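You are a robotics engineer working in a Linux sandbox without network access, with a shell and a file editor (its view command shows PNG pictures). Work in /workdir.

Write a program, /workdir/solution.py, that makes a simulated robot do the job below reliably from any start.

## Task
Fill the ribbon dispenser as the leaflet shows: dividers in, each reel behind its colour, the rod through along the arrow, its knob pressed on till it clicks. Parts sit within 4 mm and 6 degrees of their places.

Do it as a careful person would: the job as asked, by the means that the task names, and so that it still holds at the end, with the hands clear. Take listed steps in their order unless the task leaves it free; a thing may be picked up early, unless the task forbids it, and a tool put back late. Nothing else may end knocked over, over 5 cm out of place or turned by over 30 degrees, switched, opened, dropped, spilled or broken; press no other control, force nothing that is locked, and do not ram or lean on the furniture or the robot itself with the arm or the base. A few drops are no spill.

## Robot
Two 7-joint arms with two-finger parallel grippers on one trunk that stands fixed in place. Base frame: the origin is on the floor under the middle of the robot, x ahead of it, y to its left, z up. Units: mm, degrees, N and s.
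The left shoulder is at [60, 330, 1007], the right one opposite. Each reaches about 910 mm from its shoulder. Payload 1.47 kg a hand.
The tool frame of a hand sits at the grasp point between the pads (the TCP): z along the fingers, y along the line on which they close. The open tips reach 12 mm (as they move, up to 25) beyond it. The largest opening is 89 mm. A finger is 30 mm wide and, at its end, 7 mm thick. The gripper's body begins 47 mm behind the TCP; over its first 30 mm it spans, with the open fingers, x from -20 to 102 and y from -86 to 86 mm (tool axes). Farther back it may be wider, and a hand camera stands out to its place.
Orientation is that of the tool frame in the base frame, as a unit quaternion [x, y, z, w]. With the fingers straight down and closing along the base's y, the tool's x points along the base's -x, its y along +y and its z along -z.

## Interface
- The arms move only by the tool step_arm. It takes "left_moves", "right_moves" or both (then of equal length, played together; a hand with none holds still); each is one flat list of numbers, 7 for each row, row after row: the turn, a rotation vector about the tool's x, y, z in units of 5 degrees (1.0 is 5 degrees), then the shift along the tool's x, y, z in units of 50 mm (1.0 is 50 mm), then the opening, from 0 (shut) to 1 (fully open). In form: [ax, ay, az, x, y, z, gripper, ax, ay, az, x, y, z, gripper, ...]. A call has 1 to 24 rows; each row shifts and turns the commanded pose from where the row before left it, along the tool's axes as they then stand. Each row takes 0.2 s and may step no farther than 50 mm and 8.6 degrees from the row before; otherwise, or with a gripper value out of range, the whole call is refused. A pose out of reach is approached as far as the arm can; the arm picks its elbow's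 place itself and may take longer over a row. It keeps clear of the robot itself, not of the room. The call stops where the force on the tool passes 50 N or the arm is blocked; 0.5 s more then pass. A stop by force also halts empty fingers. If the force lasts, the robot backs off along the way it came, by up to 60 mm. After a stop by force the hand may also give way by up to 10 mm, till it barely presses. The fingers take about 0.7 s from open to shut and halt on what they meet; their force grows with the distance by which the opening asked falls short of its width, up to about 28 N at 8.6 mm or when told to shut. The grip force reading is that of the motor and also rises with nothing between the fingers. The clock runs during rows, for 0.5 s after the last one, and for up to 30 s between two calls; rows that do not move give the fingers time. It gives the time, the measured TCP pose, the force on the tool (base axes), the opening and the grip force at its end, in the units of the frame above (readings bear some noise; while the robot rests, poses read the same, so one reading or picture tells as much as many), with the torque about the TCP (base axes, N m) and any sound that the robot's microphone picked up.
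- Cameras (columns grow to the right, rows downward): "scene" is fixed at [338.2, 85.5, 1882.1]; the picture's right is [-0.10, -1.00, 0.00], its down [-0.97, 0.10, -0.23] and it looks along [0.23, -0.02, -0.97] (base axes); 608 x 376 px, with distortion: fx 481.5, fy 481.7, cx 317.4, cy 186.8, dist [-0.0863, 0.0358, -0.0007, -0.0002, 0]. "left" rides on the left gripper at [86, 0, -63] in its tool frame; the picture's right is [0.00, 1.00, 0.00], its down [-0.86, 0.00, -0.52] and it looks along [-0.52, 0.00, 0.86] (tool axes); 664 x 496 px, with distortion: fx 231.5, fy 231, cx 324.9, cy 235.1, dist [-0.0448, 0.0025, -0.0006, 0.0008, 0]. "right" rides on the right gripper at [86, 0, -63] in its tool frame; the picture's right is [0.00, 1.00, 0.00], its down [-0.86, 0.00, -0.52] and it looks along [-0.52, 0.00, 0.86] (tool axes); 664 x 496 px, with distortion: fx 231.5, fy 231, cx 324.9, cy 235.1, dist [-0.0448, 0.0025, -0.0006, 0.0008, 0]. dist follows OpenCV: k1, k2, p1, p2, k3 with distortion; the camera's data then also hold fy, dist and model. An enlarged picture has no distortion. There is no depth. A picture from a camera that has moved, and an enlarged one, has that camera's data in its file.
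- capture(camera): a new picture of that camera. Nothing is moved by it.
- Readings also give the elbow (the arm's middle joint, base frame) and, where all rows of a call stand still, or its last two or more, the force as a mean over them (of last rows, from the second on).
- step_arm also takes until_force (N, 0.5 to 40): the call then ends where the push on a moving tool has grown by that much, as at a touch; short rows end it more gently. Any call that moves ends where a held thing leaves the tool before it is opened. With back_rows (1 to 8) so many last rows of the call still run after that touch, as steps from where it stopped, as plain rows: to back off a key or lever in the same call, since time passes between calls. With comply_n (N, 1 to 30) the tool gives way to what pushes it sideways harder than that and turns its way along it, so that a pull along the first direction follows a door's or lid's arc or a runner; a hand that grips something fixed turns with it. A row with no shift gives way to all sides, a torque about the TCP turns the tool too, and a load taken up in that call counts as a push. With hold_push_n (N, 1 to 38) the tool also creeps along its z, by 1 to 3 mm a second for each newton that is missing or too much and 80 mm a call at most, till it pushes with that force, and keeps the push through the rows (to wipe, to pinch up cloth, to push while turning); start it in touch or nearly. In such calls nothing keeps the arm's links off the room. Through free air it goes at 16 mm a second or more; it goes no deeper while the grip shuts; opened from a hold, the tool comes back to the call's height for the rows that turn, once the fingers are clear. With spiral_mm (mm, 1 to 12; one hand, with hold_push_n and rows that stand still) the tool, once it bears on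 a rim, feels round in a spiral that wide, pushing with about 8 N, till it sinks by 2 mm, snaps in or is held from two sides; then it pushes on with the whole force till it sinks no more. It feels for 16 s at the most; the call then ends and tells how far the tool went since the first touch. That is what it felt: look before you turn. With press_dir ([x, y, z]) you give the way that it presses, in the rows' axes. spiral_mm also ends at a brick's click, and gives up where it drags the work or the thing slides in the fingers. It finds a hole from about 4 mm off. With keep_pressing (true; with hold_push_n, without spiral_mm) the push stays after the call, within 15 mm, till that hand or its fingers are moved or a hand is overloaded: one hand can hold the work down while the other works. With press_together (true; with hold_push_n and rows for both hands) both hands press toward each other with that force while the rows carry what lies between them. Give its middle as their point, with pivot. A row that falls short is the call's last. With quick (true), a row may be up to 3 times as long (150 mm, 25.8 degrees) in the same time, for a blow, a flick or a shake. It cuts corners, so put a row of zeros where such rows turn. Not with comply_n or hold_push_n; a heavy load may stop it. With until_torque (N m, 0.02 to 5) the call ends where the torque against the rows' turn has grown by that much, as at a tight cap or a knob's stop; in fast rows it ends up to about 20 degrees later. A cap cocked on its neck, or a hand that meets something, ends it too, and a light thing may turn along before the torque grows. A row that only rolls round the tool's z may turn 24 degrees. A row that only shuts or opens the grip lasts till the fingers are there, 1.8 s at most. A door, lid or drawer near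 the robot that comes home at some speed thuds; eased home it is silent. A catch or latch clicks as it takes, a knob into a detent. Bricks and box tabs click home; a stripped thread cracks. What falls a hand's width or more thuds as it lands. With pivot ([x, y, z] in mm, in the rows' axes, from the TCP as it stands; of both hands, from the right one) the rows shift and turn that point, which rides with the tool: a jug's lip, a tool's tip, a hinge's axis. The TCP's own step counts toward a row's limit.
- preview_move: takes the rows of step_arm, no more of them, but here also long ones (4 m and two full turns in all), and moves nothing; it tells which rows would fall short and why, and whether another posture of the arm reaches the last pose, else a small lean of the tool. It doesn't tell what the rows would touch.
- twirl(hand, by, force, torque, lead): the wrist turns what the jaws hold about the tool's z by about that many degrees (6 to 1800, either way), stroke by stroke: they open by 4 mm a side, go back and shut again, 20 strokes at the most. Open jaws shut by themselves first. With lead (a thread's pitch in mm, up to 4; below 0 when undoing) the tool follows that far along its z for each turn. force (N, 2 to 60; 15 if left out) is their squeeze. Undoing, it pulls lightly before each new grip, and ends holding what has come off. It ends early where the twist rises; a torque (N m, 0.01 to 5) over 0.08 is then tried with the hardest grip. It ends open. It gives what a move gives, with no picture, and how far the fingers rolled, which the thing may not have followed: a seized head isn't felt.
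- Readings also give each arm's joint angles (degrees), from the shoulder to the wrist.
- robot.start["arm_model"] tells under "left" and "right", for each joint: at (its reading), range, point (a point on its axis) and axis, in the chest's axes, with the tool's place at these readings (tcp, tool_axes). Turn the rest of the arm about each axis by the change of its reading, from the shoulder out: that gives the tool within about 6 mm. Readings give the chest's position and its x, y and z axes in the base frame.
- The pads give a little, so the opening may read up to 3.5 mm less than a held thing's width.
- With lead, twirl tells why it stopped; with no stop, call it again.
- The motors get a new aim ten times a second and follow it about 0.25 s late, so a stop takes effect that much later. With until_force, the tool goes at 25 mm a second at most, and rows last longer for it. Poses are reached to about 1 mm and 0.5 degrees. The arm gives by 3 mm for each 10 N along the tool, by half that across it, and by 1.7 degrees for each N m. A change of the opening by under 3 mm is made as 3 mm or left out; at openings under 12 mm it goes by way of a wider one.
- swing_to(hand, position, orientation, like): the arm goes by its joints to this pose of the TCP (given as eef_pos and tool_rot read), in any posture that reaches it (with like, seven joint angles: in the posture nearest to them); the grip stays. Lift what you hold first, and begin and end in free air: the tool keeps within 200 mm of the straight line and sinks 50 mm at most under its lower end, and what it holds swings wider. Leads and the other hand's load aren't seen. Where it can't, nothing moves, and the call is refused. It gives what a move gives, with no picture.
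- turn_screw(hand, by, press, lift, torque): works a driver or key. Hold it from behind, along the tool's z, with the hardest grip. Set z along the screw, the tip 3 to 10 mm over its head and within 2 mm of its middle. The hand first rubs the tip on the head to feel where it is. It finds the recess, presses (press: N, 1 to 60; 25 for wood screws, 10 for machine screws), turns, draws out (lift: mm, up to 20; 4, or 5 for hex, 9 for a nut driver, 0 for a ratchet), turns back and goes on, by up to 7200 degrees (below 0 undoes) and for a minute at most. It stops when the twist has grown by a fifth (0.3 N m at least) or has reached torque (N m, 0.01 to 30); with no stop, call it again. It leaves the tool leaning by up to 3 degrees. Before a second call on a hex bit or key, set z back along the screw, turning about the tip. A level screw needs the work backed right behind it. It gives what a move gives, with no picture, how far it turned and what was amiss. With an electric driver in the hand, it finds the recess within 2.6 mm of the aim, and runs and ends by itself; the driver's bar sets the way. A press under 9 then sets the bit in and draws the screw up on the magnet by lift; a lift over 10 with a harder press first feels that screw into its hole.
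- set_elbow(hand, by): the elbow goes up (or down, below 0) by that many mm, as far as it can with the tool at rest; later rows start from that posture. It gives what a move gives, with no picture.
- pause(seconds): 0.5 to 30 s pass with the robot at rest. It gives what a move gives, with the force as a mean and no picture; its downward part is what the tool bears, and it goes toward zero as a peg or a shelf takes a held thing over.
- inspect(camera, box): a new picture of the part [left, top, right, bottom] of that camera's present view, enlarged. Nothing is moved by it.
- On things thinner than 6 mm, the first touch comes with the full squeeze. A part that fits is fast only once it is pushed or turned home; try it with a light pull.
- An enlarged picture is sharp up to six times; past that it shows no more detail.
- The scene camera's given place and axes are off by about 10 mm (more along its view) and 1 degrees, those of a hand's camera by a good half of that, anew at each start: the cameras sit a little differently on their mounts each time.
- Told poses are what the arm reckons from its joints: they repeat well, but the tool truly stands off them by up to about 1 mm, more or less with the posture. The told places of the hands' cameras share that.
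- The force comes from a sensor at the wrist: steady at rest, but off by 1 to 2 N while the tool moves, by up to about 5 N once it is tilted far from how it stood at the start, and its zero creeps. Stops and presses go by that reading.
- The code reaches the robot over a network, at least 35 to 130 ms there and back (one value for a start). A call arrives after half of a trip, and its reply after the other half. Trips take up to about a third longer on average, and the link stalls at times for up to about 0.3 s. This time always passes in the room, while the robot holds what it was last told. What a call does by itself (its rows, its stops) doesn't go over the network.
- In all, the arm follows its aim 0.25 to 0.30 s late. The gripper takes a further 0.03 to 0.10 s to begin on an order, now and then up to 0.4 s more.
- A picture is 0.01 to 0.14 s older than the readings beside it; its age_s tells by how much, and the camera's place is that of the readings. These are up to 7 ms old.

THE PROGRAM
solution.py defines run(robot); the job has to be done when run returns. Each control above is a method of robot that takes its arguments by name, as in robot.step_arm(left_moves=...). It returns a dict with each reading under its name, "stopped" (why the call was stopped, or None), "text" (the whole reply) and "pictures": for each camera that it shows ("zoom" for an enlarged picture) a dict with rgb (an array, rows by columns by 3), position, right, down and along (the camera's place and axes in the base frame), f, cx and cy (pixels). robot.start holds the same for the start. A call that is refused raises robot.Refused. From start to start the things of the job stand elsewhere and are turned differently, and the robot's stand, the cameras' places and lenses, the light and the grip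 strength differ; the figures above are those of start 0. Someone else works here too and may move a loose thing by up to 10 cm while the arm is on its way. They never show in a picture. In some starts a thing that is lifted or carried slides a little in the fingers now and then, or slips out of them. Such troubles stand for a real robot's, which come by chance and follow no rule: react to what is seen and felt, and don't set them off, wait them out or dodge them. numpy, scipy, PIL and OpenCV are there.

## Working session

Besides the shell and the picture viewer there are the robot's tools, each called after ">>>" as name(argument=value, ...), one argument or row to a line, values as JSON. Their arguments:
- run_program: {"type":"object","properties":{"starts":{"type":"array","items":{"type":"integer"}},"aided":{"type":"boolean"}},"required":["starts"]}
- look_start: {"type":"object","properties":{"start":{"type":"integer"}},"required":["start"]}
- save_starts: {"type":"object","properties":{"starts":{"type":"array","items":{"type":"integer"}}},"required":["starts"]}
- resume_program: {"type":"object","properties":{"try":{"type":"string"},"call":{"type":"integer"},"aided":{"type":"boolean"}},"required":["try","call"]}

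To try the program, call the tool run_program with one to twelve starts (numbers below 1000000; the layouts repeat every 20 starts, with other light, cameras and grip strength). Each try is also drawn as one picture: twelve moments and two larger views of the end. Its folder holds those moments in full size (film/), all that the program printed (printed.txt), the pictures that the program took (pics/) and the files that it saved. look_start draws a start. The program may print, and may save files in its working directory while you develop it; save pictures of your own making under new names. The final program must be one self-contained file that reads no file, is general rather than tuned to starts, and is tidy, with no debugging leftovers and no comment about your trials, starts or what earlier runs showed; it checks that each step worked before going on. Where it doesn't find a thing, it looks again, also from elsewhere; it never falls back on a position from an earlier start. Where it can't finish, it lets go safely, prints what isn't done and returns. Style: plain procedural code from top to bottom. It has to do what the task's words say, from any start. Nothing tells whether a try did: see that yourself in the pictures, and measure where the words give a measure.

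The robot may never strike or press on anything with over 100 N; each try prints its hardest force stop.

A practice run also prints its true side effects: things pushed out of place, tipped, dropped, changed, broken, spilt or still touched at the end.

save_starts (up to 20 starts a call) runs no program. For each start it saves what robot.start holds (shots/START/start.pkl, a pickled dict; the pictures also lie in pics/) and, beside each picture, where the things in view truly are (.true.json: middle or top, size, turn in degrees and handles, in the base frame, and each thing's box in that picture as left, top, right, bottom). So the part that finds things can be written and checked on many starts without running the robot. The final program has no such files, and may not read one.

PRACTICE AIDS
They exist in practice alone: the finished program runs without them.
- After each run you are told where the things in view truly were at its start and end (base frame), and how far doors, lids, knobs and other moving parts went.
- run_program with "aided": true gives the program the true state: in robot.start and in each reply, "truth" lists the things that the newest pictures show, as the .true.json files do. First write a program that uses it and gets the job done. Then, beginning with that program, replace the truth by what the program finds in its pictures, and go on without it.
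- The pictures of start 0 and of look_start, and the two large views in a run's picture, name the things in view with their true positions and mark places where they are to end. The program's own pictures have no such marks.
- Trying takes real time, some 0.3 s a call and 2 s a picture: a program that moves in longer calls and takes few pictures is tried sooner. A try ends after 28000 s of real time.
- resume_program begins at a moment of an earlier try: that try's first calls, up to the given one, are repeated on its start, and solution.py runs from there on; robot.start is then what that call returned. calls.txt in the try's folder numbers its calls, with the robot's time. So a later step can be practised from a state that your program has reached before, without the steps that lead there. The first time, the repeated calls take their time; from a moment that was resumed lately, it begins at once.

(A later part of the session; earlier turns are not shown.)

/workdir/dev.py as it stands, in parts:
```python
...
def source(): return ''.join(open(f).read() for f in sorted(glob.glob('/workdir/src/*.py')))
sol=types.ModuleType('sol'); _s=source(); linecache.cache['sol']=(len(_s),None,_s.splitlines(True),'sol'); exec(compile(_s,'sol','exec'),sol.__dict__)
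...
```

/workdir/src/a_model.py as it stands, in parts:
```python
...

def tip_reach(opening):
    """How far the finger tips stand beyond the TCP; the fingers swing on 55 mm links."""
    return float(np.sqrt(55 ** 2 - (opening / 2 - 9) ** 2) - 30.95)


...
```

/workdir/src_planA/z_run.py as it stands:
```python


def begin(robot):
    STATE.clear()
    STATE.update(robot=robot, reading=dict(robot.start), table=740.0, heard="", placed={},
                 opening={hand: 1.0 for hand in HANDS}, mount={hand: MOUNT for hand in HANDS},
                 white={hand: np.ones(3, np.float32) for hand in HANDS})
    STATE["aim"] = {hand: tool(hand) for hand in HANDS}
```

```bash
cd /workdir; cat src/c_robot.py src/d_find.py
```

```text
# ---------------------------------------------------------------- the robot

HANDS = ("left", "right")
SIDE = {"left": 1, "right": -1}
OTHER = {"left": "right", "right": "left"}
MOUNT = pose((86, 0, -63), (0, -31.17, 0)) @ pose(turn=(0, 0, 90))
STATE = {}


def call(name, **arguments):
    reply = getattr(STATE["robot"], name)(**arguments)
    STATE["reading"].update(reply)
    return reply


def reading(hand, what):
    return STATE["reading"][f"{hand}_{what}"]


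def tool(hand):
    return pose(reading(hand, "eef_pos"), Rotation.from_quat(reading(hand, "tool_rot")).as_rotvec(degrees=True))


def aimed(at, heading, pitch=0):
    """Tool pose with the fingers down and the camera toward the heading; pitch leans the fingers that way."""
    return pose(at, (0, 0, heading)) @ pose(turn=(180, 0, 0)) @ pose(turn=(0, pitch, 0))


def grasp(tips, heading, pitch, width):
    """The tool pose that has the finger tips at that place once they are shut on that width."""
    return aimed(tips, heading, pitch) @ pose((0, 0, -tip_reach(width)))


def shifted(m, by):
    return pose(by) @ m


def heading_of(m):
    return bearing(m[:3, 1]) + 90


def from_shoulder(hand, m):
    return m[:3, 3] - (60, SIDE[hand] * 330, 1007)


def twist(hand, m):
    """About how far the last joint stands from the middle of its range."""
    return wrap(heading_of(m) - bearing(from_shoulder(hand, m)))


def stretch(hand, m):
    """How far the arm has to stretch for a tool pose; it ends at about 640."""
    wrist = from_shoulder(hand, m) - 247 * m[:3, 2]
    along = wrist @ m[:3, 2]
    return float(np.hypot(along, norm(wrist - along * m[:3, 2]) - 76))


def chain(hand, angles):
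    """The tool pose at these joint angles, and a point on each joint's axis with its direction."""
    start = STATE["robot"].start
    model = start["arm_model"][hand]
    m, end = pose(start["chest position"]), pose(model["tcp"])
    m[:3, :3], end[:3, :3] = np.transpose(start["chest axes"]), np.transpose(model["tool_axes"])
    points, axes = [], []
    for point, axis, change in zip(np.array(model["point"]), unit(model["axis"]), np.subtract(angles, model["at"])):
        points.append(apply(m, point))
        axes.append(m[:3, :3] @ axis)
        m = m @ pose(point, axis * change) @ pose(-point)
    return m @ end, np.array(points), np.array(axes)


def posture(hand, goal):
    """Joint angles for a tool pose with the elbow up, or None if there are none."""
    side = SIDE[hand]
    angles = np.array([-side * bearing(from_shoulder(hand, goal)), 20, 0, 110, 0, 55, side * twist(hand, goal)])
    for _ in range(25):
        m, points, axes = chain(hand, angles)
        miss = np.r_[goal[:3, 3] - m[:3, 3], 4 * turn_of(goal @ inv(m))]
        rate = np.vstack([np.radians(np.cross(axes, m[:3, 3] - points)).T, 4 * axes.T])
        pull = np.array([0, 0, 0.05, 0, 0.005, 0, 0])
        step = np.linalg.solve(rate.T @ rate + np.diag(pull + 0.02), rate.T @ miss - pull * angles)
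        angles = angles + step / max(1, abs(step).max() / 20)
    low, high = np.transpose(STATE["robot"].start["arm_model"][hand]["range"])
    return angles if norm(miss) < 3 and (angles > low + 5).all() and (angles < high - 5).all() else None


def aim(hand):
    """The pose that the arm was last told, from which its next rows count."""
    return STATE["aim"][hand]


def note_aim(hand, told):
    """Keep track of the told pose; where the arm ended elsewhere, take its reading. True if it got there."""
    off = inv(told) @ tool(hand)
    there = norm(off[:3, 3]) < 3 and norm(turn_of(off)) < 1.5
    STATE["aim"][hand] = told if there else tool(hand)
    return there


def move(hand, *goals, opening=None, step=45, rest=2, **options):
    """Go through the goals in straight lines, turning the way that the wrist allows. True if it got to the last."""
    if opening is not None:
        STATE["opening"][hand] = float(np.clip(opening / 89, 0, 1))
    way = [aim(hand)]
    middle = bearing(from_shoulder(hand, way[0])) + SIDE[hand] * reading(hand, "joint angles")[6]
    heading = middle + wrap(heading_of(way[0]) - middle)
    for goal in goals:
        start, end = way[-1], bearing(from_shoulder(hand, goal)) + twist(hand, goal)
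        lean = pose(turn=(0, 0, -heading)) @ start
        change = turn_of(inv(lean) @ pose(turn=(0, 0, -end)) @ goal)
        count = int(np.ceil(max(norm((goal - start)[:3, 3]) / step, (abs(end - heading) + norm(change)) / 8, 1)))
        for share in np.arange(1, count + 1) / count:
            way.append(pose(turn=(0, 0, heading + (end - heading) * share)) @ lean @ pose(turn=change * share))
            way[-1][:3, 3] = (start + (goal - start) * share)[:3, 3]
        heading = end
    way += way[-1:] * rest
    for first in range(0, len(way) - 1, 24):
        part = way[first:first + 25]
        rows = [inv(a) @ b for a, b in zip(part, part[1:])]
        flat = [float(v) for row in rows for v in (*turn_of(row) / 5, *row[:3, 3] / 50, STATE["opening"][hand])]
        reply = call("step_arm", **{f"{hand}_moves": flat}, **options)
        STATE["heard"] += reply["text"]
        if reply["stopped"]:
            fine = [shifted(a, (b - a)[:3, 3] * t) for a, b in zip(part, part[1:]) for t in np.linspace(0, 1, 30)]
            note_aim(hand, min(fine, key=lambda m: norm((m - tool(hand))[:3, 3])))
            return False
        if not note_aim(hand, part[-1]) and norm((part[-1] - tool(hand))[:3, 3]) > 10:
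            return False
    return norm((way[-1] - tool(hand))[:3, 3]) < 3


def go(hand, *goals, **options):
    """A move that has to get there."""
    if not move(hand, *goals, **options):
        raise RuntimeError(f"the {hand} hand was stopped, or lost what it held")


def jaws(hand, opening):
    move(hand, opening=opening, rest=3)
    return reading(hand, "gripper_width")


def reaches(hand, goal):
    return stretch(hand, goal) < 630 and posture(hand, goal) is not None


def travel(hand, goal, opening=None):
    """With an empty hand: go up to where nothing stands, across by the joints, and down to the goal."""
    start, end = (shifted(m, (0, 0, max(0, STATE["table"] + 180 - m[2, 3]))) for m in (aim(hand), goal))
    angles = posture(hand, end)
    if angles is None or posture(hand, goal) is None:
        raise RuntimeError(f"the {hand} arm does not reach {goal[:3, 3].round()}")
    if norm(goal - aim(hand)) < 0.01 and opening is None:
        return
    if start[2, 3] > aim(hand)[2, 3] + 3:
        move(hand, start, rest=0)
    if norm((end - start)[:3, 3]) > 60 or abs(angles - reading(hand, "joint angles")).max() > 25:
        call("swing_to", hand=hand, position=end[:3, 3].tolist(), like=angles.tolist(),
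             orientation=Rotation.from_matrix(end[:3, :3]).as_quat().tolist())
        if not note_aim(hand, end):
            raise RuntimeError(f"the {hand} arm was stopped on its way")
    go(hand, end, goal, opening=opening, step=35)


def park(hand):
    travel(hand, aimed((430, STATE["middle"] / 2 + SIDE[hand] * 460, 1000), 0, 10))


def viewpoint(target, heading, slope, distance, upward=5):
    """The tool pose from which the camera sees the target along that heading, sloping so far from straight down."""
    m, sight = aimed((0, 0, 0), heading, slope + upward), aimed((0, 0, 0), heading, slope)[:3, 2]
    return shifted(m, target - distance * sight - apply(m, MOUNT[:3, 3]))


def look(hand, shape=None, at=None, margin=15, box=(0, 0, 664, 496)):
    """A picture from the hand's camera, enlarged on a shape if one is given."""
    now = tool(hand)
    camera = now @ STATE["mount"][hand]
    if shape is not None:
        lens = STATE["robot"].start["pictures"][hand]
        points = apply(inv(camera) @ at, np.vstack(shape["corners"]))
        flat = points[:, :2] / np.maximum(points[:, 2:], 20)
        flat = flat * np.maximum(1 - 0.04 * (flat ** 2).sum(1, keepdims=True), 0.8) * lens["f"] + (lens["cx"], lens["cy"])
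        spare = margin * lens["f"] / max(points[:, 2].mean(), 20)
        low, high = np.clip(flat.min(0) - spare, 0, (664, 496)), np.clip(flat.max(0) + spare, 0, (664, 496))
        half = np.clip(max((high - low) / (4, 3)), 28, 165) * np.array([2, 1.5])
        middle = np.clip((low + high) / 2, half, (664, 496) - half)
        box = (*middle - half, *middle + half)
    picture = call("inspect", camera=hand, box=[int(v) for v in box])["pictures"]["zoom"]
    rgb = picture["rgb"].astype(np.float32) / STATE["white"][hand]
    return {"rgb": cv2.GaussianBlur(rgb, (0, 0), 0.8), "tints": {}, "size": np.array(rgb.shape[1::-1]),
            "hsv": cv2.cvtColor(cv2.GaussianBlur(rgb, (0, 0), 1.2) / 255, cv2.COLOR_RGB2HSV),
            "f": picture["f"], "centre": np.array([picture["cx"], picture["cy"]]), "camera": camera,
            "hidden by": [(bulk(reading(h, "gripper_width")), tool(h)) for h in HANDS]}


def calibrate(hand):
    """Find how the camera sits on the hand from the fingers in its pictures, and its colour cast from the grey body."""
    for place in ((540, 230, 980), (500, 130, 1020), (520, 350, 1020)):
        travel(hand, aimed(np.array(place) * (1, SIDE[hand], 1), 0, 35))
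        sights = []
        for opening, box in ((89, (130, 215, 530, 495)), (45, (190, 240, 470, 450)), (13, (130, 215, 530, 495)),
                             (13, (220, 250, 440, 415))):
            width = jaws(hand, opening)
            sights.append(({**look(hand, box=box), "camera": MOUNT, "hidden by": []}, gripper(width)))
        at, _ = fit(sights[:1], np.eye(4), (6, 6, 6, 0, 0, 0), "black", (8, 6, 4, 3, 2))
        at, share = fit(sights, at, (4, 4, 4, 0.7, 0.7, 0.7), "black", (3, 2, 1.2, 1.2, 0.6, 0.4, 0.3, 0.2, 0.2, 0.2))
        if share > 0.65:
            grey = np.median(sights[2][0]["rgb"][-8:, 250:400].reshape(-1, 3), axis=0)
            STATE["mount"][hand], STATE["white"][hand] = inv(at) @ MOUNT, grey / grey.mean()
            return
    raise RuntimeError(f"the {hand} camera does not show its fingers clearly")


# ---------------------------------------------------------------- finding things

# For each kind of part: who puts it in, with which grip on what width, and the ways in which it may lie about.
KINDS = {
    "divider": {"shape": DIVIDER, "colour": "brown", "hand": "left", "grip": grasp((0, 0, -6), 90, 15, 4), "width": 4,
                "across": 61.8, "tilts": (0, 90, 25, 45, 65), "spins": (0, 90, 180, 270), "step": 15},
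    "reel": {"shape": REEL, "hand": "right", "grip": grasp((0, 0, -8.5), 180, 0, 52), "width": 52,
             "across": 52, "tilts": (0, 90, 22, 45, 68), "spins": (0,), "step": 15},
    "rod": {"shape": ROD, "colour": "timber", "hand": "left", "grip": grasp((-7, 0, -8), 180, 0, 22), "width": 22,
            "across": 22, "tilts": (0,), "spins": (0,), "step": 3},
    "knob": {"shape": KNOB, "colour": "brown", "hand": "right", "grip": grasp((8, 0, -6.5), 180, 15, 22), "width": 22,
             "across": 22, "tilts": (0, 90, 45), "spins": (0,), "step": 15},
    "frame": {"shape": FRAME, "colour": "frame", "width": 74, "tilts": (0,), "spins": (0,), "step": 4}}
CELL = 4
GRID = np.stack(np.meshgrid(np.arange(100, 1000, CELL), np.arange(-900, 900, CELL), indexing="ij"), -1)


def new_part(name, kind, x, near, **more):
    """A part with its seat along the frame, and the place across the table where the search for it begins."""
    return {**KINDS[kind], "name": name, "kind": kind, "seat": pose((x, 0, 0)), "near": near, **more}


def cells(points):
    index = np.round((points[..., :2] - GRID[0, 0]) / CELL).astype(int)
    return tuple(np.moveaxis(np.clip(index, 0, np.array(GRID.shape[:2]) - 1), -1, 0))


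def assembly(but=None):
    """The shapes and poses of the frame and of what sits in it, and of what the hands hold."""
    things = [(part, STATE["frame"] @ part["seat"]) for part in STATE["seated"].values()]
    things += [(part, tool(hand) @ held) for hand, (part, held) in STATE["held"].items()]
    return [(part["shape"], at) for part, at in things if part["name"] != but]


def overlook(hand, y, box=(90, 0, 574, 363)):
    """Look down on the table. Note where the mat lies bare, and where it or a tray's floor leaves room for fingers."""
    park(OTHER[hand])
    travel(hand, aimed((STATE["front"] + 120, y, STATE["table"] + 280), 0, 15), 89)
    view = look(hand, box=box)
    points = np.dstack([GRID, np.full(GRID.shape[:2], STATE["table"])])
    pixels = project(view, points)
    seen = ((pixels > 20) & (pixels < view["size"] - 20)).all(2)
    for shape, at in view["hidden by"]:
        seen[seen] = ~blocked(shape, apply(inv(at), points[seen]), apply(inv(at), view["camera"][:3, 3]))
    mat = cv2.medianBlur(sample(tint(view, "mat"), pixels), 3) > 0.5
    STATE["mat"][seen] = mat[seen]
    STATE["floor"][seen] = (mat | (sample(view["hsv"], pixels)[..., 1] < 0.18))[seen]
    return view


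def survey():
    """Find the table's front edge, its end at the wall, and the foot of the leaflet."""
    bare = np.zeros_like(STATE["mat"])
    for hand in HANDS:
        overlook(hand, SIDE[hand] * 230, (0, 0, 664, 496))
        bare |= STATE["mat"]
    STATE["mat"] = cv2.morphologyEx(np.uint8(bare), cv2.MORPH_OPEN, np.ones((3, 3), np.uint8)) > 0
    x, y = GRID[STATE["mat"]].T
    if len(x) < 2000:
        raise RuntimeError("the mat is not to be seen")
    ends = [x[y == line].max() for line in np.unique(y[abs(y) < 150])]
    STATE.update(front=np.percentile(x, 0.5) - 15, wall=np.percentile(y, 99.5), back=np.percentile(ends, 30))


def guesses(view, part):
    """For each patch of the part's colour on the table, the poses whose silhouettes suit it best."""
    image = tint(view, part["colour"]).copy()
    for shape, at in assembly(part["name"]) if part["kind"] != "frame" else ():
        if shape is not FRAME:
            image[silhouette(view, shape, at, 0, view["size"]) > 0] = 0
    sign = {"frame": tint(view, "timber"), "rod": image * tint(view, "brown")}.get(part["kind"], image)
    blur = {"frame": 30, "rod": 5, "knob": 5}.get(part["kind"], 10)
    heat = cv2.GaussianBlur(sign, (0, 0), blur)
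    peaks = np.argwhere((heat == cv2.dilate(heat, np.ones((2 * blur + 1,) * 2, np.uint8))) & (heat > 0.12))
    turns = [pose(turn=(0, 0, yaw)) @ pose(turn=(0, tilt, 0)) @ pose(turn=(spin, 0, 0))
             for tilt in part["tilts"] for spin in part["spins"] for yaw in range(0, 360, part["step"])]
    turns = [shifted(m, (0, 0, STATE["table"] + 5 - lowest(part["shape"], m))) for m in turns]
    found = []
    for x, y, _ in on_level(view, peaks[:, ::-1], STATE["table"] + 25):
        if STATE["front"] < x < STATE["back"] + 20 and y < STATE["wall"]:
            tried = [likeness(view, image, part["shape"], shifted(m, (x, y, 0)), 8 + blur) for m in turns]
            tried.sort(key=lambda t: -t[0] - 0.08 * rests(t[1]))
            if tried[0][0] > 0.35:
                found.append((tried[0][0] - abs(y - part["near"]) / 800, [at for _, at in tried]))
    return [poses for _, poses in sorted(found, key=lambda f: -f[0])]


def rests(at):
    """Whether a part stands upright or lies flat, rather than leans."""
    return max(at[2, 2], abs(at[2, 0])) > 0.995


def recognise(views, part, poses):
    """Fit the best few unlike poses to the views. Gives the best pose and how well it fits."""
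    chosen, fits = [], []
    for at in poses:
        if len(chosen) < 6 and all(abs(at[:3, 0] @ m[:3, 0]) < 0.95 or abs(at[:3, 2] @ m[:3, 2]) < 0.9 for m in chosen):
            chosen.append(at)
    for guess in chosen:
        turning = 1.5 + 8 * abs(guess[2, :3]) if rests(guess) else (10, 10, 10)
        at, share = fit([(view, part["shape"]) for view in views], guess, (12, 12, 12, *turning), part["colour"],
                        (8,) + COARSE, assembly("frame" if part["kind"] == "frame" else part["name"]))
        if -6 < lowest(part["shape"], at) - STATE["table"] < 70:
            fits.append((at, share + 0.1 * rests(at)))
    return max(fits, key=lambda f: f[1], default=(poses[0], 0))


def find(part):
    """Search the table for a part, beginning where it should be. A part that doesn't stand is seen from two sides."""
    places = np.clip(part["near"] + np.array([0, 170, -170, 340, -340, 510, -510, 700, -700]), -600, STATE["wall"] - 130)
    for y in dict.fromkeys(places):
        hand = "left" if y > 0 else "right"
        for poses in guesses(overlook(hand, y), part)[:4]:
            views = [look(hand, part["shape"], poses[0], 25)]
            at, share = recognise(views, part, poses)
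            if share > 0.5 and (share < 0.8 or at[2, 2] < 0.99):
                go(hand, shifted(aim(hand), (-40, np.clip(at[1, 3] - y, -90, 90) + SIDE[hand] * 60, -90)))
                at, share = recognise(views + [look(hand, part["shape"], at, 25)], part, [at] + poses)
            if share > 0.62:
                part["near"] = at[1, 3]
                return at
    raise RuntimeError(f"the {part['name']} is not to be found")


def fit_frame(views, spreads=COARSE):
    freedom = (4, 4, 1, 0.15, 0.15, 3) if spreads is COARSE else (1, 1, 1, 0.15, 0.15, 0.5)
    return fit([(view, FRAME) for view in views], STATE["frame"], freedom, "frame", spreads, assembly("frame"))


def locate_frame(hand):
    """Fit the frame where it was last seen; it has to be there still."""
    view = look(hand, FRAME, STATE["frame"])
    tries = [STATE["frame"] @ pose((x, 0, 0)) for x in (0, -7, 7, -15, 15)]
    at, share = best_fit([(view, FRAME)], tries, (4, 4, 1, 0.15, 0.15, 3), "frame", assembly("frame"))
    if share < 0.5:
        raise RuntimeError("the frame is not where it was")
    STATE["frame"] = at
    return view


def witness(hand, shape, at):
    """A close picture by the free hand, its camera placed by the frame so that it agrees with the other arm's."""
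    frame = STATE["frame"]
    views = [locate_frame(hand), look(hand, shape, at, 22)]
    offset = frame @ inv(fit_frame(views, FINE)[0])
    if norm(apply(offset, frame[:3, 3]) - frame[:3, 3]) > 5:
        raise RuntimeError("the two cameras see the frame at different places")
    STATE["frame"] = frame
    return [{**view, "camera": offset @ view["camera"]} for view in views]


def read_label():
    """Read the frame's -y side. Gives the colours along its x and which way the arrow points, or None."""
    frame = STATE["frame"]
    hand = "left" if frame[1, 3] - 200 * frame[1, 1] > 0 else "right"
    park(OTHER[hand])
    for slope in (45, 35):
        travel(hand, viewpoint(apply(frame, (0, -37, -20)), bearing(frame[:3, 1]), slope, 230, 15), 89)
        view = locate_frame(hand)
        spots = np.array([(x, -37, z) for x in (-8, -4, 0, 4, 8) for z in (-22.5, -20.5)])
        pixels = project(view, apply(STATE["frame"], spots + np.outer(BAYS, (1, 0, 0))[:, None]))
        hue, saturation, _ = np.median(sample(view["hsv"], pixels), axis=1).T
        misses = abs(wrap(hue[:, None] - [COLOURS[colour][0] for colour in RIBBONS]))
        order = linear_sum_assignment(misses ** 2)[1]
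        if misses[range(6), order].max() > 20 or saturation.min() < 0.25:
            continue
        spots = np.array([(x, -37, z) for z in np.arange(-35, -27, 0.5) for x in (37, 38, 39, 40, 41)])
        ends = sample(view["hsv"], project(view, apply(STATE["frame"], [spots * (k, 1, 1) for k in (1, -1)])))[..., 2]
        ink = 1 - ends.mean(1) / np.percentile(ends, 90, axis=1)
        if abs(ink[0] - ink[1]) > 0.06:
            return [RIBBONS[i] for i in order], np.sign(ink[0] - ink[1])
    return None


def face_hole(part, at):
    """Look at both ends of the lying knob and turn its pose so that the hole is at the darker middle."""
    shade = []
    for end in (at, at @ ABOUT):
        heading = bearing(end[:3, 0])
        hand = min(HANDS, key=lambda h: stretch(h, viewpoint(at[:3, 3], heading, 40, 220)))
        park(OTHER[hand])
        travel(hand, viewpoint(at[:3, 3], heading, 40, 220), 89)
        view = look(hand, KNOB, end, 15)
        end, _ = fit([(view, KNOB)], end, (4, 4, 3, 0, 2, 6), "brown", COARSE, assembly(part["name"]))
        rings = [[(-9.5, r * np.cos(a), r * np.sin(a)) for a in np.linspace(0, np.pi, 9)] for r in (2.5, 7.2)]
        middle, ring = np.median(sample(view["hsv"], project(view, apply(end, rings)))[..., 2], axis=1)
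        shade.append(middle / ring)
    return at if shade[0] < shade[1] else at @ ABOUT
```

```bash
cd /workdir; cat src/e_hand.py src/z_run.py
```

```text
# ---------------------------------------------------------------- taking, carrying and putting down

def snags(m, opening, room):
    """How many points of the hand would be in the table, the leaflet or the wall, or low where there is no room."""
    points = apply(m, outposts(opening))
    x, y, z = points.T
    solid_hit = (z < STATE["table"] - 1) | (y > STATE["wall"]) | (x > STATE["back"] + 10 + (z - STATE["table"]) / 4)
    return 100 * solid_hit.sum() + ((z < STATE["table"] + 65) & (x > STATE["front"] + 20) & ~room[cells(points)]).sum()


def alike(part, at, either_way):
    """The poses in which a part looks the same as at this one."""
    if part["kind"] == "divider":
        return [at, at @ ABOUT]
    level = at @ pose(turn=(-np.degrees(np.arctan2(at[2, 1], at[2, 2])), 0, 0))
    ends = (level, level @ ABOUT) if either_way else (level,)
    return [end @ pose(turn=(spin, 0, 0)) for end in ends for spin in range(0, 360, 20)]


def cost_of(hand, part, at, grip, width):
    """How awkward a grip is: what the hand may meet, how far it leans, and whether it has failed before."""
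    m = at @ grip
    room = STATE["floor"] | (np.linalg.norm(GRID - at[:2, 3], axis=2) < part["across"] / 2 + 4)
    failed = sum(norm((m - old)[:3, 3]) < 15 and norm(turn_of(inv(old) @ m)) < 15 for old in STATE["failed"])
    if stretch(hand, m) > 630 or abs(m[2, 1]) > 0.6:
        return 1000
    return snags(m, width + 12, room) + lean_of(-m[:3, 2]) / 3 + 12 * failed


def working_grip(part, at):
    """The part's pose and the grip with which it can go straight into the frame, or None."""
    hand, grip, seat = part["hand"], part["grip"], STATE["frame"] @ part["seat"]
    choices = []
    for m in alike(part, at, part["kind"] == "reel"):
        x, y, _ = apply(inv(STATE["frame"]), m[:3, 3])
        between = part["kind"] == "reel" and abs(x) < HALF and abs(y) < 8 and abs(m[2, 0]) < 0.1
        aside = STATE["frame"][:3, 0] * (min(BAYS, key=lambda bay: abs(bay - x)) - x) * between
        here = inv(m) @ shifted(m @ grip, aside)
        if m[2, 2] > 0.8:
            choices.append((cost_of(hand, part, m, here, part["width"]) + norm(turn_of(inv(seat) @ m)) / 10, m, here))
    choices.sort(key=lambda c: c[0])
    return next(((m, here) for cost, m, here in choices if cost < 80 and reaches(hand, m @ here)), None)


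def edge_grip(part, at, pitch, rest):
    """A grip across the part that keeps the fingers off the ground, both where it lies and in the way it is to rest."""
    depth = {"divider": 0, "reel": 11, "knob": 8}[part["kind"]]
    grip = grasp((0, 0, -8 * (part["kind"] == "divider")), 0, pitch, part["across"]) @ pose((0, 0, depth))
    for m in (at, rest):
        tips = apply(m @ grip, [(x, 0, tip_reach(part["across"])) for x in (-14, 14)])
        grip = inv(m) @ shifted(m @ grip, (0, 0, max(0, lowest(part["shape"], m) + 0.3 - tips[:, 2].min())))
    return grip


def free_spot(hand, part, held, rest, start):
    """A pose on the bare mat, turned like rest, to which this hand can bring the part; its own hand has to reach it."""
    space = cv2.distanceTransform(np.uint8(STATE["mat"]), cv2.DIST_L2, 3)[::5, ::5] * CELL
    spots, space = GRID[::5, ::5][space > part["across"] / 2 + 14], space[space > part["across"] / 2 + 14]
    rest = shifted(rest, (0, 0, STATE["table"] - lowest(part["shape"], rest)))
    turns = sorted((pose(turn=(0, 0, yaw)) @ rest for yaw in range(0, 360, 30)),
                   key=lambda m: abs(twist(hand, shifted(m @ inv(held), start[:3, 3]))))
    for x, y in spots[np.argsort(np.linalg.norm(spots - start[:2, 3], axis=1) - 4 * np.minimum(space, 90))]:
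        if not 330 < norm(from_shoulder(hand, pose((x, y, 1007)))) < 690:
            continue
        for at in (shifted(m, (x, y, 0)) for m in turns):
            m, later = at @ inv(held), at @ part["grip"]
            if at[2, 2] > 0.9 and (stretch(part["hand"], later) > 615 or snags(later, part["width"] + 20, STATE["mat"])):
                continue
            if not snags(m, part["across"] + 14, STATE["mat"]) and reaches(hand, m) and reaches(hand, shifted(m, (0, 0, 80))):
                return at
    return None


def set_up(part, at):
    """Stand a part on the mat where its own hand can take it. From a tight place it is first laid on the mat."""
    choices = []
    for m in alike(part, at, True):
        for pitch in (0, 20, -20, 40, -35, 55, -70, 70, -90, 90):
            stands = -40 < pitch < 60
            rest = pose(turn=(0, 0 if stands else -90 * np.sign(pitch), 0))
            if lean_of(-(m @ aimed((0, 0, 0), 0, pitch))[:3, 2]) < 60:
                grip = edge_grip(part, m, pitch, rest)
                for hand in HANDS:
                    cost = cost_of(hand, part, m, grip, part["across"])
                    cost += 3 * (cost - lean_of(-(m @ grip)[:3, 2]) / 3) * (lean_of(-(m @ grip)[:3, 2]) > 25)
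                    choices.append((cost + 25 * (not stands) + 3 * (hand != part["hand"]), hand, m, grip, rest))
    for cost, hand, m, grip, rest in sorted(choices, key=lambda c: c[0])[:25]:
        if cost < 100 and reaches(hand, m @ grip) and reaches(hand, shifted(m @ grip, (0, 0, 80))):
            spot = free_spot(hand, part, inv(grip), rest, m)
            if spot is not None:
                park(OTHER[hand])
                take(hand, part, m, grip, part["across"])
                return put_down(hand, spot)
    raise RuntimeError(f"the {part['name']} lies where no hand can take it")


def take(hand, part, at, grip, width):
    """Look at the part from close by, go down beside it by feel, shut the fingers and check what they hold."""
    opening = min(width + (24 if width < 10 else 16 if width < 60 else 10), 89)
    travel(hand, shifted(at @ grip, (0, 0, 65)), min(opening + 20, 89))
    view = look(hand, part["shape"], at, 20)
    turning = 1 + 3 * abs(at[2, :3]) if rests(at) else (4, 4, 4)
    at, share = fit([(view, part["shape"])], at, (4, 4, 3, *turning), part["colour"], COARSE, assembly(part["name"]))
    if share < 0.45:
        raise RuntimeError(f"the {part['name']} is not where it was")
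    goal = at @ grip
    STATE["failed"].append(goal)
    go(hand, shifted(goal, (0, 0, 40)), opening=opening, rest=1)
    move(hand, goal, step=8, until_force=4)
    if tool(hand)[2, 3] - goal[2, 3] > 3.5:
        raise RuntimeError(f"the fingers met something beside the {part['name']}")
    if abs(jaws(hand, 0) - width) > 3:
        raise RuntimeError(f"the fingers did not shut on the {part['name']}")
    held = inv(tool(hand)) @ at
    held[:3, :3], held[1, 3] = inv(grip)[:3, :3], inv(grip)[1, 3]
    STATE["held"][hand] = (part, held)
    STATE["failed"].pop()


def fetch(part):
    """End with the part in its own hand, in the grip that it needs."""
    for _ in range(4):
        at = find(part)
        if part["kind"] == "knob" and abs(at[2, 0]) < 0.6:
            at = face_hole(part, at)
        choice = working_grip(part, at)
        if choice:
            park(OTHER[part["hand"]])
            return take(part["hand"], part, *choice, part["width"])
        if part["kind"] == "rod":
            break
        set_up(part, at)
    raise RuntimeError(f"the {part['name']} does not lie so that it can be put in")


def steer(hand, *poses, **options):
    """Move the held part through these poses. True if it got there."""
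    part, held = STATE["held"][hand]
    width = reading(hand, "gripper_width")
    there = move(hand, *(at @ inv(held) for at in poses), **options)
    part["near"] = (tool(hand) @ held)[1, 3]
    if reading(hand, "gripper_width") < width - 2.5:
        del STATE["held"][hand]
        raise RuntimeError(f"the {part['name']} slipped out")
    return there


def carry(hand, at):
    """Bring the held part to above this pose: slowly, just clear of the things on the table, last along its edge."""
    part, held = STATE["held"][hand]
    start, end = (shifted(m, (0, 0, max(0, STATE["table"] + 70 - lowest(part["shape"], m)))) for m in (aim(hand) @ held, at))
    if not steer(hand, start, shifted(start, (end[0, 3] - start[0, 3], 0, 0)), end, step=16):
        raise RuntimeError(f"the {part['name']} did not get to its place")


def regard(hand, views=()):
    """Measure how the part sits in the fingers now: it may have slid or turned between the pads."""
    part, held = STATE["held"][hand]
    now, closing = tool(hand), abs(held[1, :3])
    if part["kind"] != "divider" or not views:
        views = [*views, look(hand, part["shape"], now @ held, 12)]
    down = now[:3, :3].T @ (0, 0, -1)
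    changes = [(0, turn) for turn in (0, -2.5, 2.5, -5, 5, -7.5, 7.5, -10, 10)] if part["kind"] == "rod" else \
        [(slide, turn) for slide in (0, 5) for turn in (0, -10, 10)]
    tries = [now @ pose(down * slide + (0, 0, 12), (0, turn, 0)) @ pose((0, 0, -12)) @ held for slide, turn in changes]
    at, share = best_fit([(view, part["shape"]) for view in views], tries, (*3.2 - 3 * closing, *0.25 + 4 * closing),
                         part["colour"], assembly(part["name"]))
    if share < 0.35:
        raise RuntimeError(f"the {part['name']} does not sit in the fingers as it should")
    STATE["held"][hand] = (part, inv(now) @ at)
    return at


def release(hand, spare=12):
    STATE["held"].pop(hand, None)
    jaws(hand, min(reading(hand, "gripper_width") + spare, 89))
    move(hand, shifted(aim(hand), (0, 0, 70)), step=15, rest=0)


def put_down(hand, spot):
    """Lower the held part on to the spot by feel, and let go."""
    carry(hand, spot)
    if STATE["held"][hand][0]["kind"] != "divider" or reading(hand, "gripper_width") > 10:
        regard(hand)
    steer(hand, shifted(spot, (0, 0, 20)), step=10, until_force=4, rest=0) and \
        steer(hand, shifted(spot, (0, 0, -3)), step=3, until_force=2.5)
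    release(hand)


def let_go():
    """After a trouble: put down whatever is held, free the fingers and take the hands away."""
    for hand in sorted(HANDS, key=lambda h: h in STATE["held"]):
        if hand in STATE["held"]:
            part, held = STATE["held"][hand]
            at = aim(hand) @ held
            rest = pose(turn=(0, 0 if abs(at[2, 0]) < 0.7 else -90 * np.sign(at[2, 0]), 0))
            spot = None if part["kind"] in ("rod", "frame") else free_spot(hand, part, held, rest, at)
            try:
                if spot is not None:
                    put_down(hand, spot)
            except RuntimeError as trouble:
                print(trouble)
        if hand in STATE["held"]:
            move(hand, shifted(aim(hand), (0, 0, STATE["table"] - aim(hand)[2, 3])), step=5, until_force=3)
        if aim(hand)[2, 3] < STATE["table"] + 170:
            release(hand)
        park(hand)


def begin(robot):
    STATE.clear()
    STATE.update(robot=robot, reading=dict(robot.start), heard="", table=740.0, front=380, middle=0, seated={}, held={},
                 failed=[], threaded=False, clicked=False, frame=pose((500, 0, 776), (0, 0, -90)),
                 mat=np.zeros(GRID.shape[:2], bool), floor=np.zeros(GRID.shape[:2], bool),
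                 opening={hand: 1.0 for hand in HANDS}, mount={hand: MOUNT for hand in HANDS},
                 white={hand: np.ones(3, np.float32) for hand in HANDS})
    STATE["aim"] = {hand: tool(hand) for hand in HANDS}


def persist(step, *arguments):
    """Do a step; after a trouble, let go and begin it anew."""
    for _ in range(6):
        try:
            return step(*arguments)
        except (RuntimeError, STATE["robot"].Refused) as trouble:
            print(f"Trouble: {trouble}.")
            let_go()
    raise RuntimeError("too many troubles")


def install(part):
    """Put a part in until a look shows it in its place."""
    steps = {"divider": insert_divider, "reel": insert_reel, "rod": insert_rod, "knob": press_knob}
    for _ in range(3):
        if is_seated(part):
            return
        steps[part["kind"]](part)
    raise RuntimeError(f"the {part['name']} does not sit in its place")


def run(robot):
    begin(robot)
    parts = []
    try:
        for hand in HANDS:
            park(OTHER[hand])
            calibrate(hand)
        colours = persist(prepare)
        left, right = STATE["middle"] + 260, STATE["middle"] - 270
        parts += [new_part(f"divider {n}", "divider", x, left) for n, x in enumerate(SLOTS[::-1], 1)]
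        parts += [new_part(f"{colour} reel", "reel", x, right, colour=colour) for colour, x in zip(colours, BAYS)]
        parts += [new_part("rod", "rod", -HALF, left), new_part("knob", "knob", HALF + 11, left)]
        for part in parts:
            persist(install, part)
        let_go()
        print("The dispenser is filled.")
    except (RuntimeError, robot.Refused) as trouble:
        undone = [part["name"] for part in parts if part["name"] not in STATE["seated"]] or ["everything"]
        print(f"Stopped: {trouble}. Not done: {', '.join(undone)}.")
```

```bash
cd /workdir; cat src/f_steps.py; cat lg.sh mont.py
```

```text
# ---------------------------------------------------------------- the steps of the job

def find_frame():
    """Search for the frame; its x stays at the end that it was nearer to."""
    part = new_part("frame", "frame", 0, STATE["frame"][1, 3])
    at = find(part)
    at = at if at[:3, 0] @ STATE["frame"][:3, 0] > 0 else at @ ABOUT
    STATE["frame"], STATE["seated"]["frame"] = pose(at[:3, 3], (0, 0, bearing(at[:3, 0]))), part


def workplace(rod):
    """Where the frame is filled: between the trays, arrow to the right, its line passing beside the rod's forks."""
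    x = rod[0, 3] + (50 if rod[0, 3] < 510 else -50)
    local = apply(inv(STATE["frame"]), np.dstack([GRID, np.full(GRID.shape[:2], STATE["table"])]))
    room = STATE["mat"] | (abs(local[..., :2]) < (HALF + 22, 55)).all(2)
    middle = np.argmin(abs(GRID[0, :, 1] - STATE["frame"][1, 3]))
    band = room[abs(GRID[:, 0, 0] - STATE["front"] - 190) < 110].mean(0) > 0.75
    walls = GRID[0, ~band, 1]
    left, right = walls[walls > GRID[0, middle, 1]].min(), walls[walls < GRID[0, middle, 1]].max()
    return pose((x, (left + right) / 2, STATE["table"] + AXIS), (0, 0, -90))


def move_frame(goal):
    """Grip the frame across, lift it just over the trays' rims, bring it to the goal and turn it there."""
    frame, part = STATE["frame"], STATE["seated"]["frame"]
    choices = [(hand, grasp((x, 0, -24), heading, 0, 74)) for x in (0, -25, 25, -50, 50, -75, 75)
               for hand in HANDS for heading in (0, 180)]
    for hand, grip in sorted(choices, key=lambda c: abs(c[1][0, 3]) + stretch(c[0], frame @ c[1]) / 20):
        turn = twist(hand, goal @ grip) - twist(hand, frame @ grip)
        if abs(turn) < 215 and abs(twist(hand, frame @ grip)) < 170 and all(reaches(hand, m @ grip) for m in (frame, goal)):
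            break
    else:
        raise RuntimeError("no hand reaches the frame")
    park(OTHER[hand])
    travel(hand, shifted(frame @ grip, (0, 0, 130)), 89)
    locate_frame(hand)
    frame = STATE["frame"]
    go(hand, shifted(frame @ grip, (0, 0, 50)), rest=1)
    if not move(hand, frame @ grip, step=10, until_force=5) or abs(jaws(hand, 0) - 74) > 3:
        raise RuntimeError("the fingers did not shut on the frame")
    STATE["held"][hand] = (part, inv(grip))
    lifted = shifted(frame, (0, 0, 18))
    steer(hand, lifted, shifted(lifted, (*(goal - frame)[:2, 3], 0)), shifted(goal, (0, 0, 18)), step=16)
    steer(hand, shifted(aim(hand) @ inv(grip), (0, 0, -19)), step=4, until_force=4)
    STATE["frame"] = pose((*(tool(hand) @ inv(grip))[:2, 3], goal[2, 3]), (0, 0, bearing((tool(hand) @ inv(grip))[:3, 0])))
    release(hand, 15)


def prepare():
    """Read the label and bring the frame to where it is filled. Gives the colours along the arrow."""
    survey()
    rod = find(new_part("rod", "rod", 0, 250))
    find_frame()
    if STATE["frame"][0, 1] < 0:
        STATE["frame"] = STATE["frame"] @ ABOUT
    STATE["workplace"] = workplace(rod)
    STATE["middle"] = STATE["workplace"][1, 3]
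    label = read_label()
    if label is None:
        STATE["frame"] = STATE["frame"] @ ABOUT
        move_frame(STATE["workplace"])
        label = read_label()
    if label is None:
        raise RuntimeError("the label can't be read")
    colours, arrow = label
    STATE["table"] = STATE["frame"][2, 3] - AXIS
    if arrow < 0:
        STATE["frame"] = STATE["frame"] @ ABOUT
    return colours[::int(arrow)]


def overview(hand):
    """See the whole frame from this hand's side; search for it if it is gone, and bring it back to its place."""
    for _ in range(5):
        off = inv(STATE["workplace"]) @ STATE["frame"]
        if norm(off[:2, 3]) > 30 or abs(off[1, 3]) > 12 or abs(bearing(off[:3, 0])) > 4:
            move_frame(STATE["workplace"])
        park(OTHER[hand])
        travel(hand, viewpoint(STATE["frame"][:3, 3], -90 * SIDE[hand], 25, 270, 18))
        before = STATE["frame"]
        try:
            view = locate_frame(hand)
            if norm((STATE["frame"] - before)[:3, 3]) < 8:
                return view
        except RuntimeError:
            find_frame()
    raise RuntimeError("the frame does not stay in its place")


def is_seated(part):
    """Whether the part sits in its place, by a look at the frame."""
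    STATE["seated"].pop(part["name"], None)
    hand = part["hand"]
    views = [overview(hand)]
    seat = STATE["frame"] @ part["seat"]
    if part["kind"] != "rod":
        views = [look(hand, part["shape"], seat, 15)]
    freedom = (3, 1, 1, 1, 3, 1) if part["kind"] == "divider" else (3, 2, 1, 0, 3, 4) if part["kind"] == "reel" else (3, 0.5, 0.5, 0, 0.2, 0.2)
    at, share = fit([(view, part["shape"]) for view in views], seat, freedom, part["colour"], COARSE[1:], assembly())
    off = inv(seat) @ at
    if share > 0.4 and norm(off[:3, 3]) < 3.2 and off[0, 0] > np.cos(np.radians(5.5)):
        STATE["seated"][part["name"]] = part
    return part["name"] in STATE["seated"]


def insert_divider(part):
    """The left hand lowers it into its slot while the right one watches how it sits in the fingers."""
    fetch(part)
    carry("left", STATE["frame"] @ part["seat"])
    travel("right", viewpoint(apply(STATE["frame"] @ part["seat"], (0, 0, 20)), 90, 50, 230), 89)
    for shifts in ((0, 0.7, -0.7), (0, 1.2, -1.2)):
        steer("left", STATE["frame"] @ part["seat"] @ pose((0, 0, 28)), step=10, until_force=3)
        views = [locate_frame("left"), look("left", DIVIDER, STATE["frame"] @ part["seat"], 25)]
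        STATE["frame"] = fit_frame(views, FINE)[0]
        regard("left", witness("right", DIVIDER, tool("left") @ STATE["held"]["left"][1])[1:])
        seat = STATE["frame"] @ part["seat"]
        for x in shifts:
            steer("left", seat @ pose((x, 0, 20)), step=5, rest=1)
            steer("left", seat @ pose((x, 0, -1)), step=3, until_force=3)
            if (inv(seat) @ tool("left") @ STATE["held"]["left"][1])[2, 3] < 7:
                return release("left", 16)
    raise RuntimeError(f"the {part['name']} does not go into its slot")


def insert_reel(part):
    """The right hand sets it between the dividers, where the fingers have only a little room."""
    fetch(part)
    carry("right", STATE["frame"] @ part["seat"])
    before = STATE["frame"]
    at, share = fit_frame([look("right", FRAME, before)])
    if share < 0.45 or abs((inv(before) @ at)[1, 3]) > 3:
        raise RuntimeError("the frame is not where it was")
    seat = before @ part["seat"]
    for height in (42, 24):
        go("right", seat @ pose((0, 0, height + 8)) @ part["grip"], step=8, until_force=4)
    regard("right")
    slid = part["grip"] @ STATE["held"]["right"][1]
    foot = apply(slid, (0, 0, -26))[0]
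    if abs(foot) > 2.8 or slid[0, 0] < np.cos(np.radians(8)):
        raise RuntimeError(f"the {part['name']} has slid in the fingers")
    steer("right", seat @ pose((-np.clip(foot, -1.2, 1.2), 0, -1 - slid[2, 3])) @ slid, step=4, until_force=3)
    if (inv(seat) @ tool("right") @ STATE["held"]["right"][1])[2, 3] > 7:
        raise RuntimeError(f"the {part['name']} does not go down between the dividers")
    release("right", 11)


def rod_line(depth):
    """The rod's pose with its tip so far into the frame."""
    return STATE["frame"] @ pose((depth - HALF - ROD_LENGTH, 0, 0))


def start_rod(part):
    """The left hand threads the rod most of the way; the right one watches its tip, then that the frame stays put."""
    fetch(part)
    carry("left", rod_line(-25))
    for _ in range(4):
        for height in (35, 0):
            if not steer("left", shifted(rod_line(-25), (0, 0, height)), step=8, until_force=3):
                raise RuntimeError("the rod met something before the frame")
            views, tip = [], apply(rod_line(-25), (ROD_LENGTH, 0, height))
            for heading, slope in ((65, 15), (45, 45)):
                travel("right", viewpoint(tip, heading, slope, 240), 89)
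                views += witness("right", REEL, pose(tip))
            regard("left", views)
        travel("right", viewpoint(STATE["frame"][:3, 3], 90, 35, 290, 18))
        locate_frame("right")
        steer("left", rod_line(-5), step=8)
        for depth in (12, 50, 90, 130, 170, 205):
            before = STATE["frame"]
            there = steer("left", rod_line(depth), step=8, until_force=5)
            STATE["frame"] = watch_frame(before)
            if not there or norm((STATE["frame"] - before)[:3, 3]) > 7:
                break
        if (inv(rod_line(0)) @ tool("left") @ STATE["held"]["left"][1])[0, 3] > 150:
            STATE["threaded"] = True
            return release("left", 16)
        steer("left", rod_line(-25), step=10)
        locate_frame("right")
    raise RuntimeError("the rod does not go through")


def watch_frame(before):
    view = look("right", FRAME, before, 40)
    tries = [before @ pose((x, 0, 0)) for x in range(0, 50, 8)]
    at, share = best_fit([(view, FRAME)], tries, (4, 4, 1, 0.15, 0.15, 3), "frame", assembly("frame"))
    return at if share > 0.5 else before


def behind_head(depth):
    """The tool pose at which the shut left fingers just touch the rod's head."""
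    return rod_line(depth) @ grasp((-18 - 15, 0, -9), 180, 0, 0)


def insert_rod(part):
    """Thread the rod, then push it home with shut fingers, so that it finds the last hole by itself."""
    if not STATE["threaded"]:
        start_rod(part)
        overview("left")
    travel("left", shifted(behind_head(135), (0, 0, 50)), 0)
    go("left", behind_head(135), step=10, until_force=4)
    move("left", behind_head(ROD_LENGTH + 0.5), step=8, until_force=6)
    move("left", shifted(aim("left"), (0, 10, 0)), shifted(aim("left"), (0, 10, 70)), step=15)


def press_knob(part):
    """The right hand presses the knob on till it snaps, against the left one behind the rod's head."""
    fetch(part)
    carry("right", STATE["frame"] @ part["seat"] @ pose((28, 0, 0)))
    travel("left", shifted(behind_head(ROD_LENGTH - 8), (0, 0, 50)), 0)
    go("left", behind_head(ROD_LENGTH - 8), behind_head(ROD_LENGTH), step=8)
    for _ in range(3):
        steer("right", STATE["frame"] @ part["seat"] @ pose((24, 0, 0)), step=8, until_force=3)
        locate_frame("right")
        regard("right")
        seat, STATE["heard"] = STATE["frame"] @ part["seat"], ""
        idle = reading("right", "ft_force")[1]
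        steer("right", seat @ pose((18, 0, 0)), step=5, rest=1)
        for gap in range(6, -30, -3):
            steer("right", seat @ pose((gap, 0, 0)), step=2, until_force=25)
            if "snap" in STATE["heard"] or abs(reading("right", "ft_force")[1] - idle) > 26:
                break
        if "snap" in STATE["heard"]:
            STATE["clicked"] = True
            move("left", behind_head(ROD_LENGTH - 25), step=4)
            STATE["frame"] = tool("right") @ STATE["held"]["right"][1] @ inv(part["seat"])
            STATE["frame"] = shifted(seat @ inv(part["seat"]), seat[:3, 0] * (inv(seat) @ tool("right") @ STATE["held"]["right"][1])[0, 3])
            return release("right", 16)
    raise RuntimeError("the knob does not click")
#!/bin/bash
# lg.sh RUN START FROM TO : compact log
awk "/$3/,/${4:-ZZZZ}/" /workdir/runs/$(printf %03d $1)_start$2/log.txt | sed 's/the force on the tool changed.*got/F/; s/ j \[.*\]//; s/\] \[[^]]*\] w/] w/' | cut -c1-${W:-170}
import sys,cv2,numpy as np,glob
def mont(fs,out,cols=2,w=664,h=498,label=True):
    ims=[]
    for f in fs:
        a=cv2.imread(f) if isinstance(f,str) else f
        s=min(w/a.shape[1],h/a.shape[0]); b=np.zeros((h,w,3),np.uint8)
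        a=cv2.resize(a,None,fx=s,fy=s,interpolation=cv2.INTER_AREA if s<1 else cv2.INTER_CUBIC)[:h,:w]; b[:a.shape[0],:a.shape[1]]=a
        if label and isinstance(f,str): cv2.putText(b,f.split('/')[-1][:-4],(4,14),0,.5,(0,255,255),1)
        ims.append(b)
    while len(ims)%cols: ims.append(np.zeros_like(ims[0]))
    cv2.imwrite(out,np.vstack([np.hstack(ims[i:i+cols]) for i in range(0,len(ims),cols)]))
if __name__=='__main__':
    run=glob.glob('/workdir/runs/%03d_*'%int(sys.argv[1]))[0]
    out=sys.argv[2]; cols=int(sys.argv[3])
    fs=[sorted(glob.glob(run+'/pics/%03d_*.png'%int(n)))[0] for n in sys.argv[4:]]
    w=min(664,1400//cols)
    mont(fs,out,cols,w,w*3//4)
```

```bash
cd /workdir; grep -n "outposts" -r src src_planA | head; python -m pyflakes --version; python - <<'E'
import dev,ast,builtins
t=ast.parse(dev.source())
names=set(dev.sol.__dict__)|set(dir(builtins))
for f in t.body:
    if isinstance(f,ast.FunctionDef):
        loc={n.id for n in ast.walk(f) if isinstance(n,ast.Name) and not isinstance(n.ctx,ast.Load)}|{a.arg for n in ast.walk(f) if isinstance(n,ast.arguments) for a in n.args+n.kwonlyargs+[x for x in(n.vararg,n.kwarg) if x]}|{n.name for n in ast.walk(f) if isinstance(n,ast.ExceptHandler)}
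        bad={n.id for n in ast.walk(f) if isinstance(n,ast.Name)}-loc-names
        if bad: print(f.name,bad)
E
```

```text
src/e_hand.py:7:    points = apply(m, outposts(opening))
snags {'outposts'}
python3.13: No module named pyflakes
```

View /workdir/start0/pics/000_scene.png

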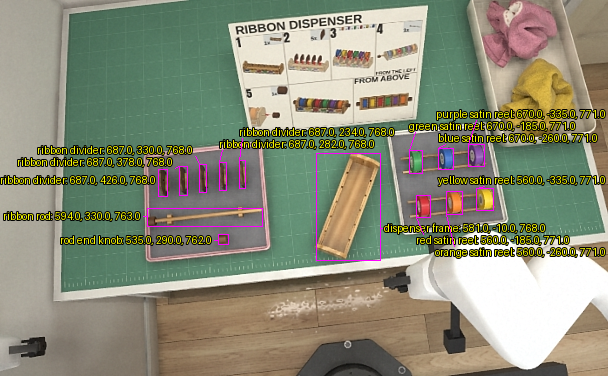

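```bash
cd /workdir; python - <<'E'
s=open('src/a_model.py').read() if 'def tip_reach' in open('src/a_model.py').read() else None
fn='src/a_model.py' if s else 'src/a_base.py'
s=open(fn).read()
new='''def outposts(opening):
    """The points of a hand that would meet something first: finger tips, links, body, camera and wrist."""
    z, y = tip_reach(opening), opening / 2
    half = [(x, y + t, z) for x in (-15, 0, 15) for t in (1, 7)] + [(x, y + 14, z - 11) for x in (-9, 9)]
    half += [(x, 64 + y / 2, -47) for x in (-20, 20)] + [(102, 25, -47), (102, 25, -85), (-45, 45, -120), (-50, 50, -250)]
    return np.array(half + [(x, -y, z) for x, y, z in half])


def tip_reach('''
s=s.replace('def tip_reach(',new,1); open(fn,'w').write(s); print(fn)
E
python -c "import dev; print(dev.outposts(20).shape)"
```

```text
src/a_model.py
(28, 3)
```

>>> run_program(
  starts=[1],
  aided=true,
)

```text
start 1: the program ran to its end; ended at 1010 s after 644 calls; force stops 0; side effects: none; picture: runs/012_start1/film.png
truly, at the start (base frame, mm): dispenser frame middle [464.0, 3.0, 768.0], turned -168.0 degrees; ribbon divider middle [537.0, 326.0, 768.0], turned -90.0 degrees; ribbon divider middle [537.0, 278.0, 768.0], turned -90.0 degrees; ribbon divider middle [537.0, 230.0, 768.0], turned -90.0 degrees; ribbon divider middle [537.0, 182.0, 768.0], turned -90.0 degrees; ribbon divider middle [537.0, 134.0, 768.0], turned -90.0 degrees; blue satin reel middle [507.0, -342.0, 771.0], turned 178.0 degrees; yellow satin reel middle [394.0, -413.0, 771.0], turned 178.0 degrees; red satin reel middle [399.0, -263.0, 771.0], turned 178.0 degrees; green satin reel middle [509.0, -267.0, 771.0], turned 178.0 degrees; purple satin reel middle [504.0, -417.0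, 771.0], turned 178.0 degrees; orange satin reel middle [397.0, -338.0, 771.0], turned 178.0 degrees; ribbon rod middle [444.0, 230.0, 763.0], turned 0.0 degrees; rod end knob middle [385.0, 190.0, 762.0], turned -82.0 degrees; pink parts tray middle [485.0, 230.0, 752.0], turned -90.0 degrees; white reel tray middle [467.0, -341.0, 746.0], turned -92.0 degrees
truly, at the end (base frame, mm): dispenser frame middle [496.0, -61.0, 768.0], turned -91.0 degrees; ribbon divider middle [497.0, 16.0, 773.0], turned -90.0 degrees; ribbon divider middle [496.0, -22.0, 773.0], turned -91.0 degrees; ribbon divider middle [495.0, -99.0, 773.0], turned -90.0 degrees; ribbon divider middle [495.0, -137.0, 773.0], turned -90.0 degrees; ribbon divider middle [496.0, -61.0, 773.0], turned -90.0 degrees; blue satin reel middle [497.0, 33.0, 776.0], turned -1.0 degrees; yellow satin reel middle [496.0, -5.0, 776.0], turned -1.0 degrees; red satin reel middle [496.0, -42.0, 776.0], turned -1.0 degrees; green satin reel middle [496.0, -80.0, 776.0], turned -1.0 degrees; purple satin reel middle [495.0, -118.0, 776.0], turned -1.0 degrees; orange satin reel middle [495.0, -156.0, 776.0], turned -1.0 degrees; ribbon rod middle [495.0, -57.0, 775.0], turned -1.0 degrees; rod end knob middle [494.0, -190.0, 775.0], turned 178.0 degrees; white reel tray middle [466.0, -341.0, 746.0], turned -92.0 degrees; pink parts tray middle [484.0, 226.0, 752.0], turned -90.0 degrees
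Trouble: the yellow reel does not go down between the dividers.
Trouble: the rod does not sit in its place.
The dispenser is filled.
```

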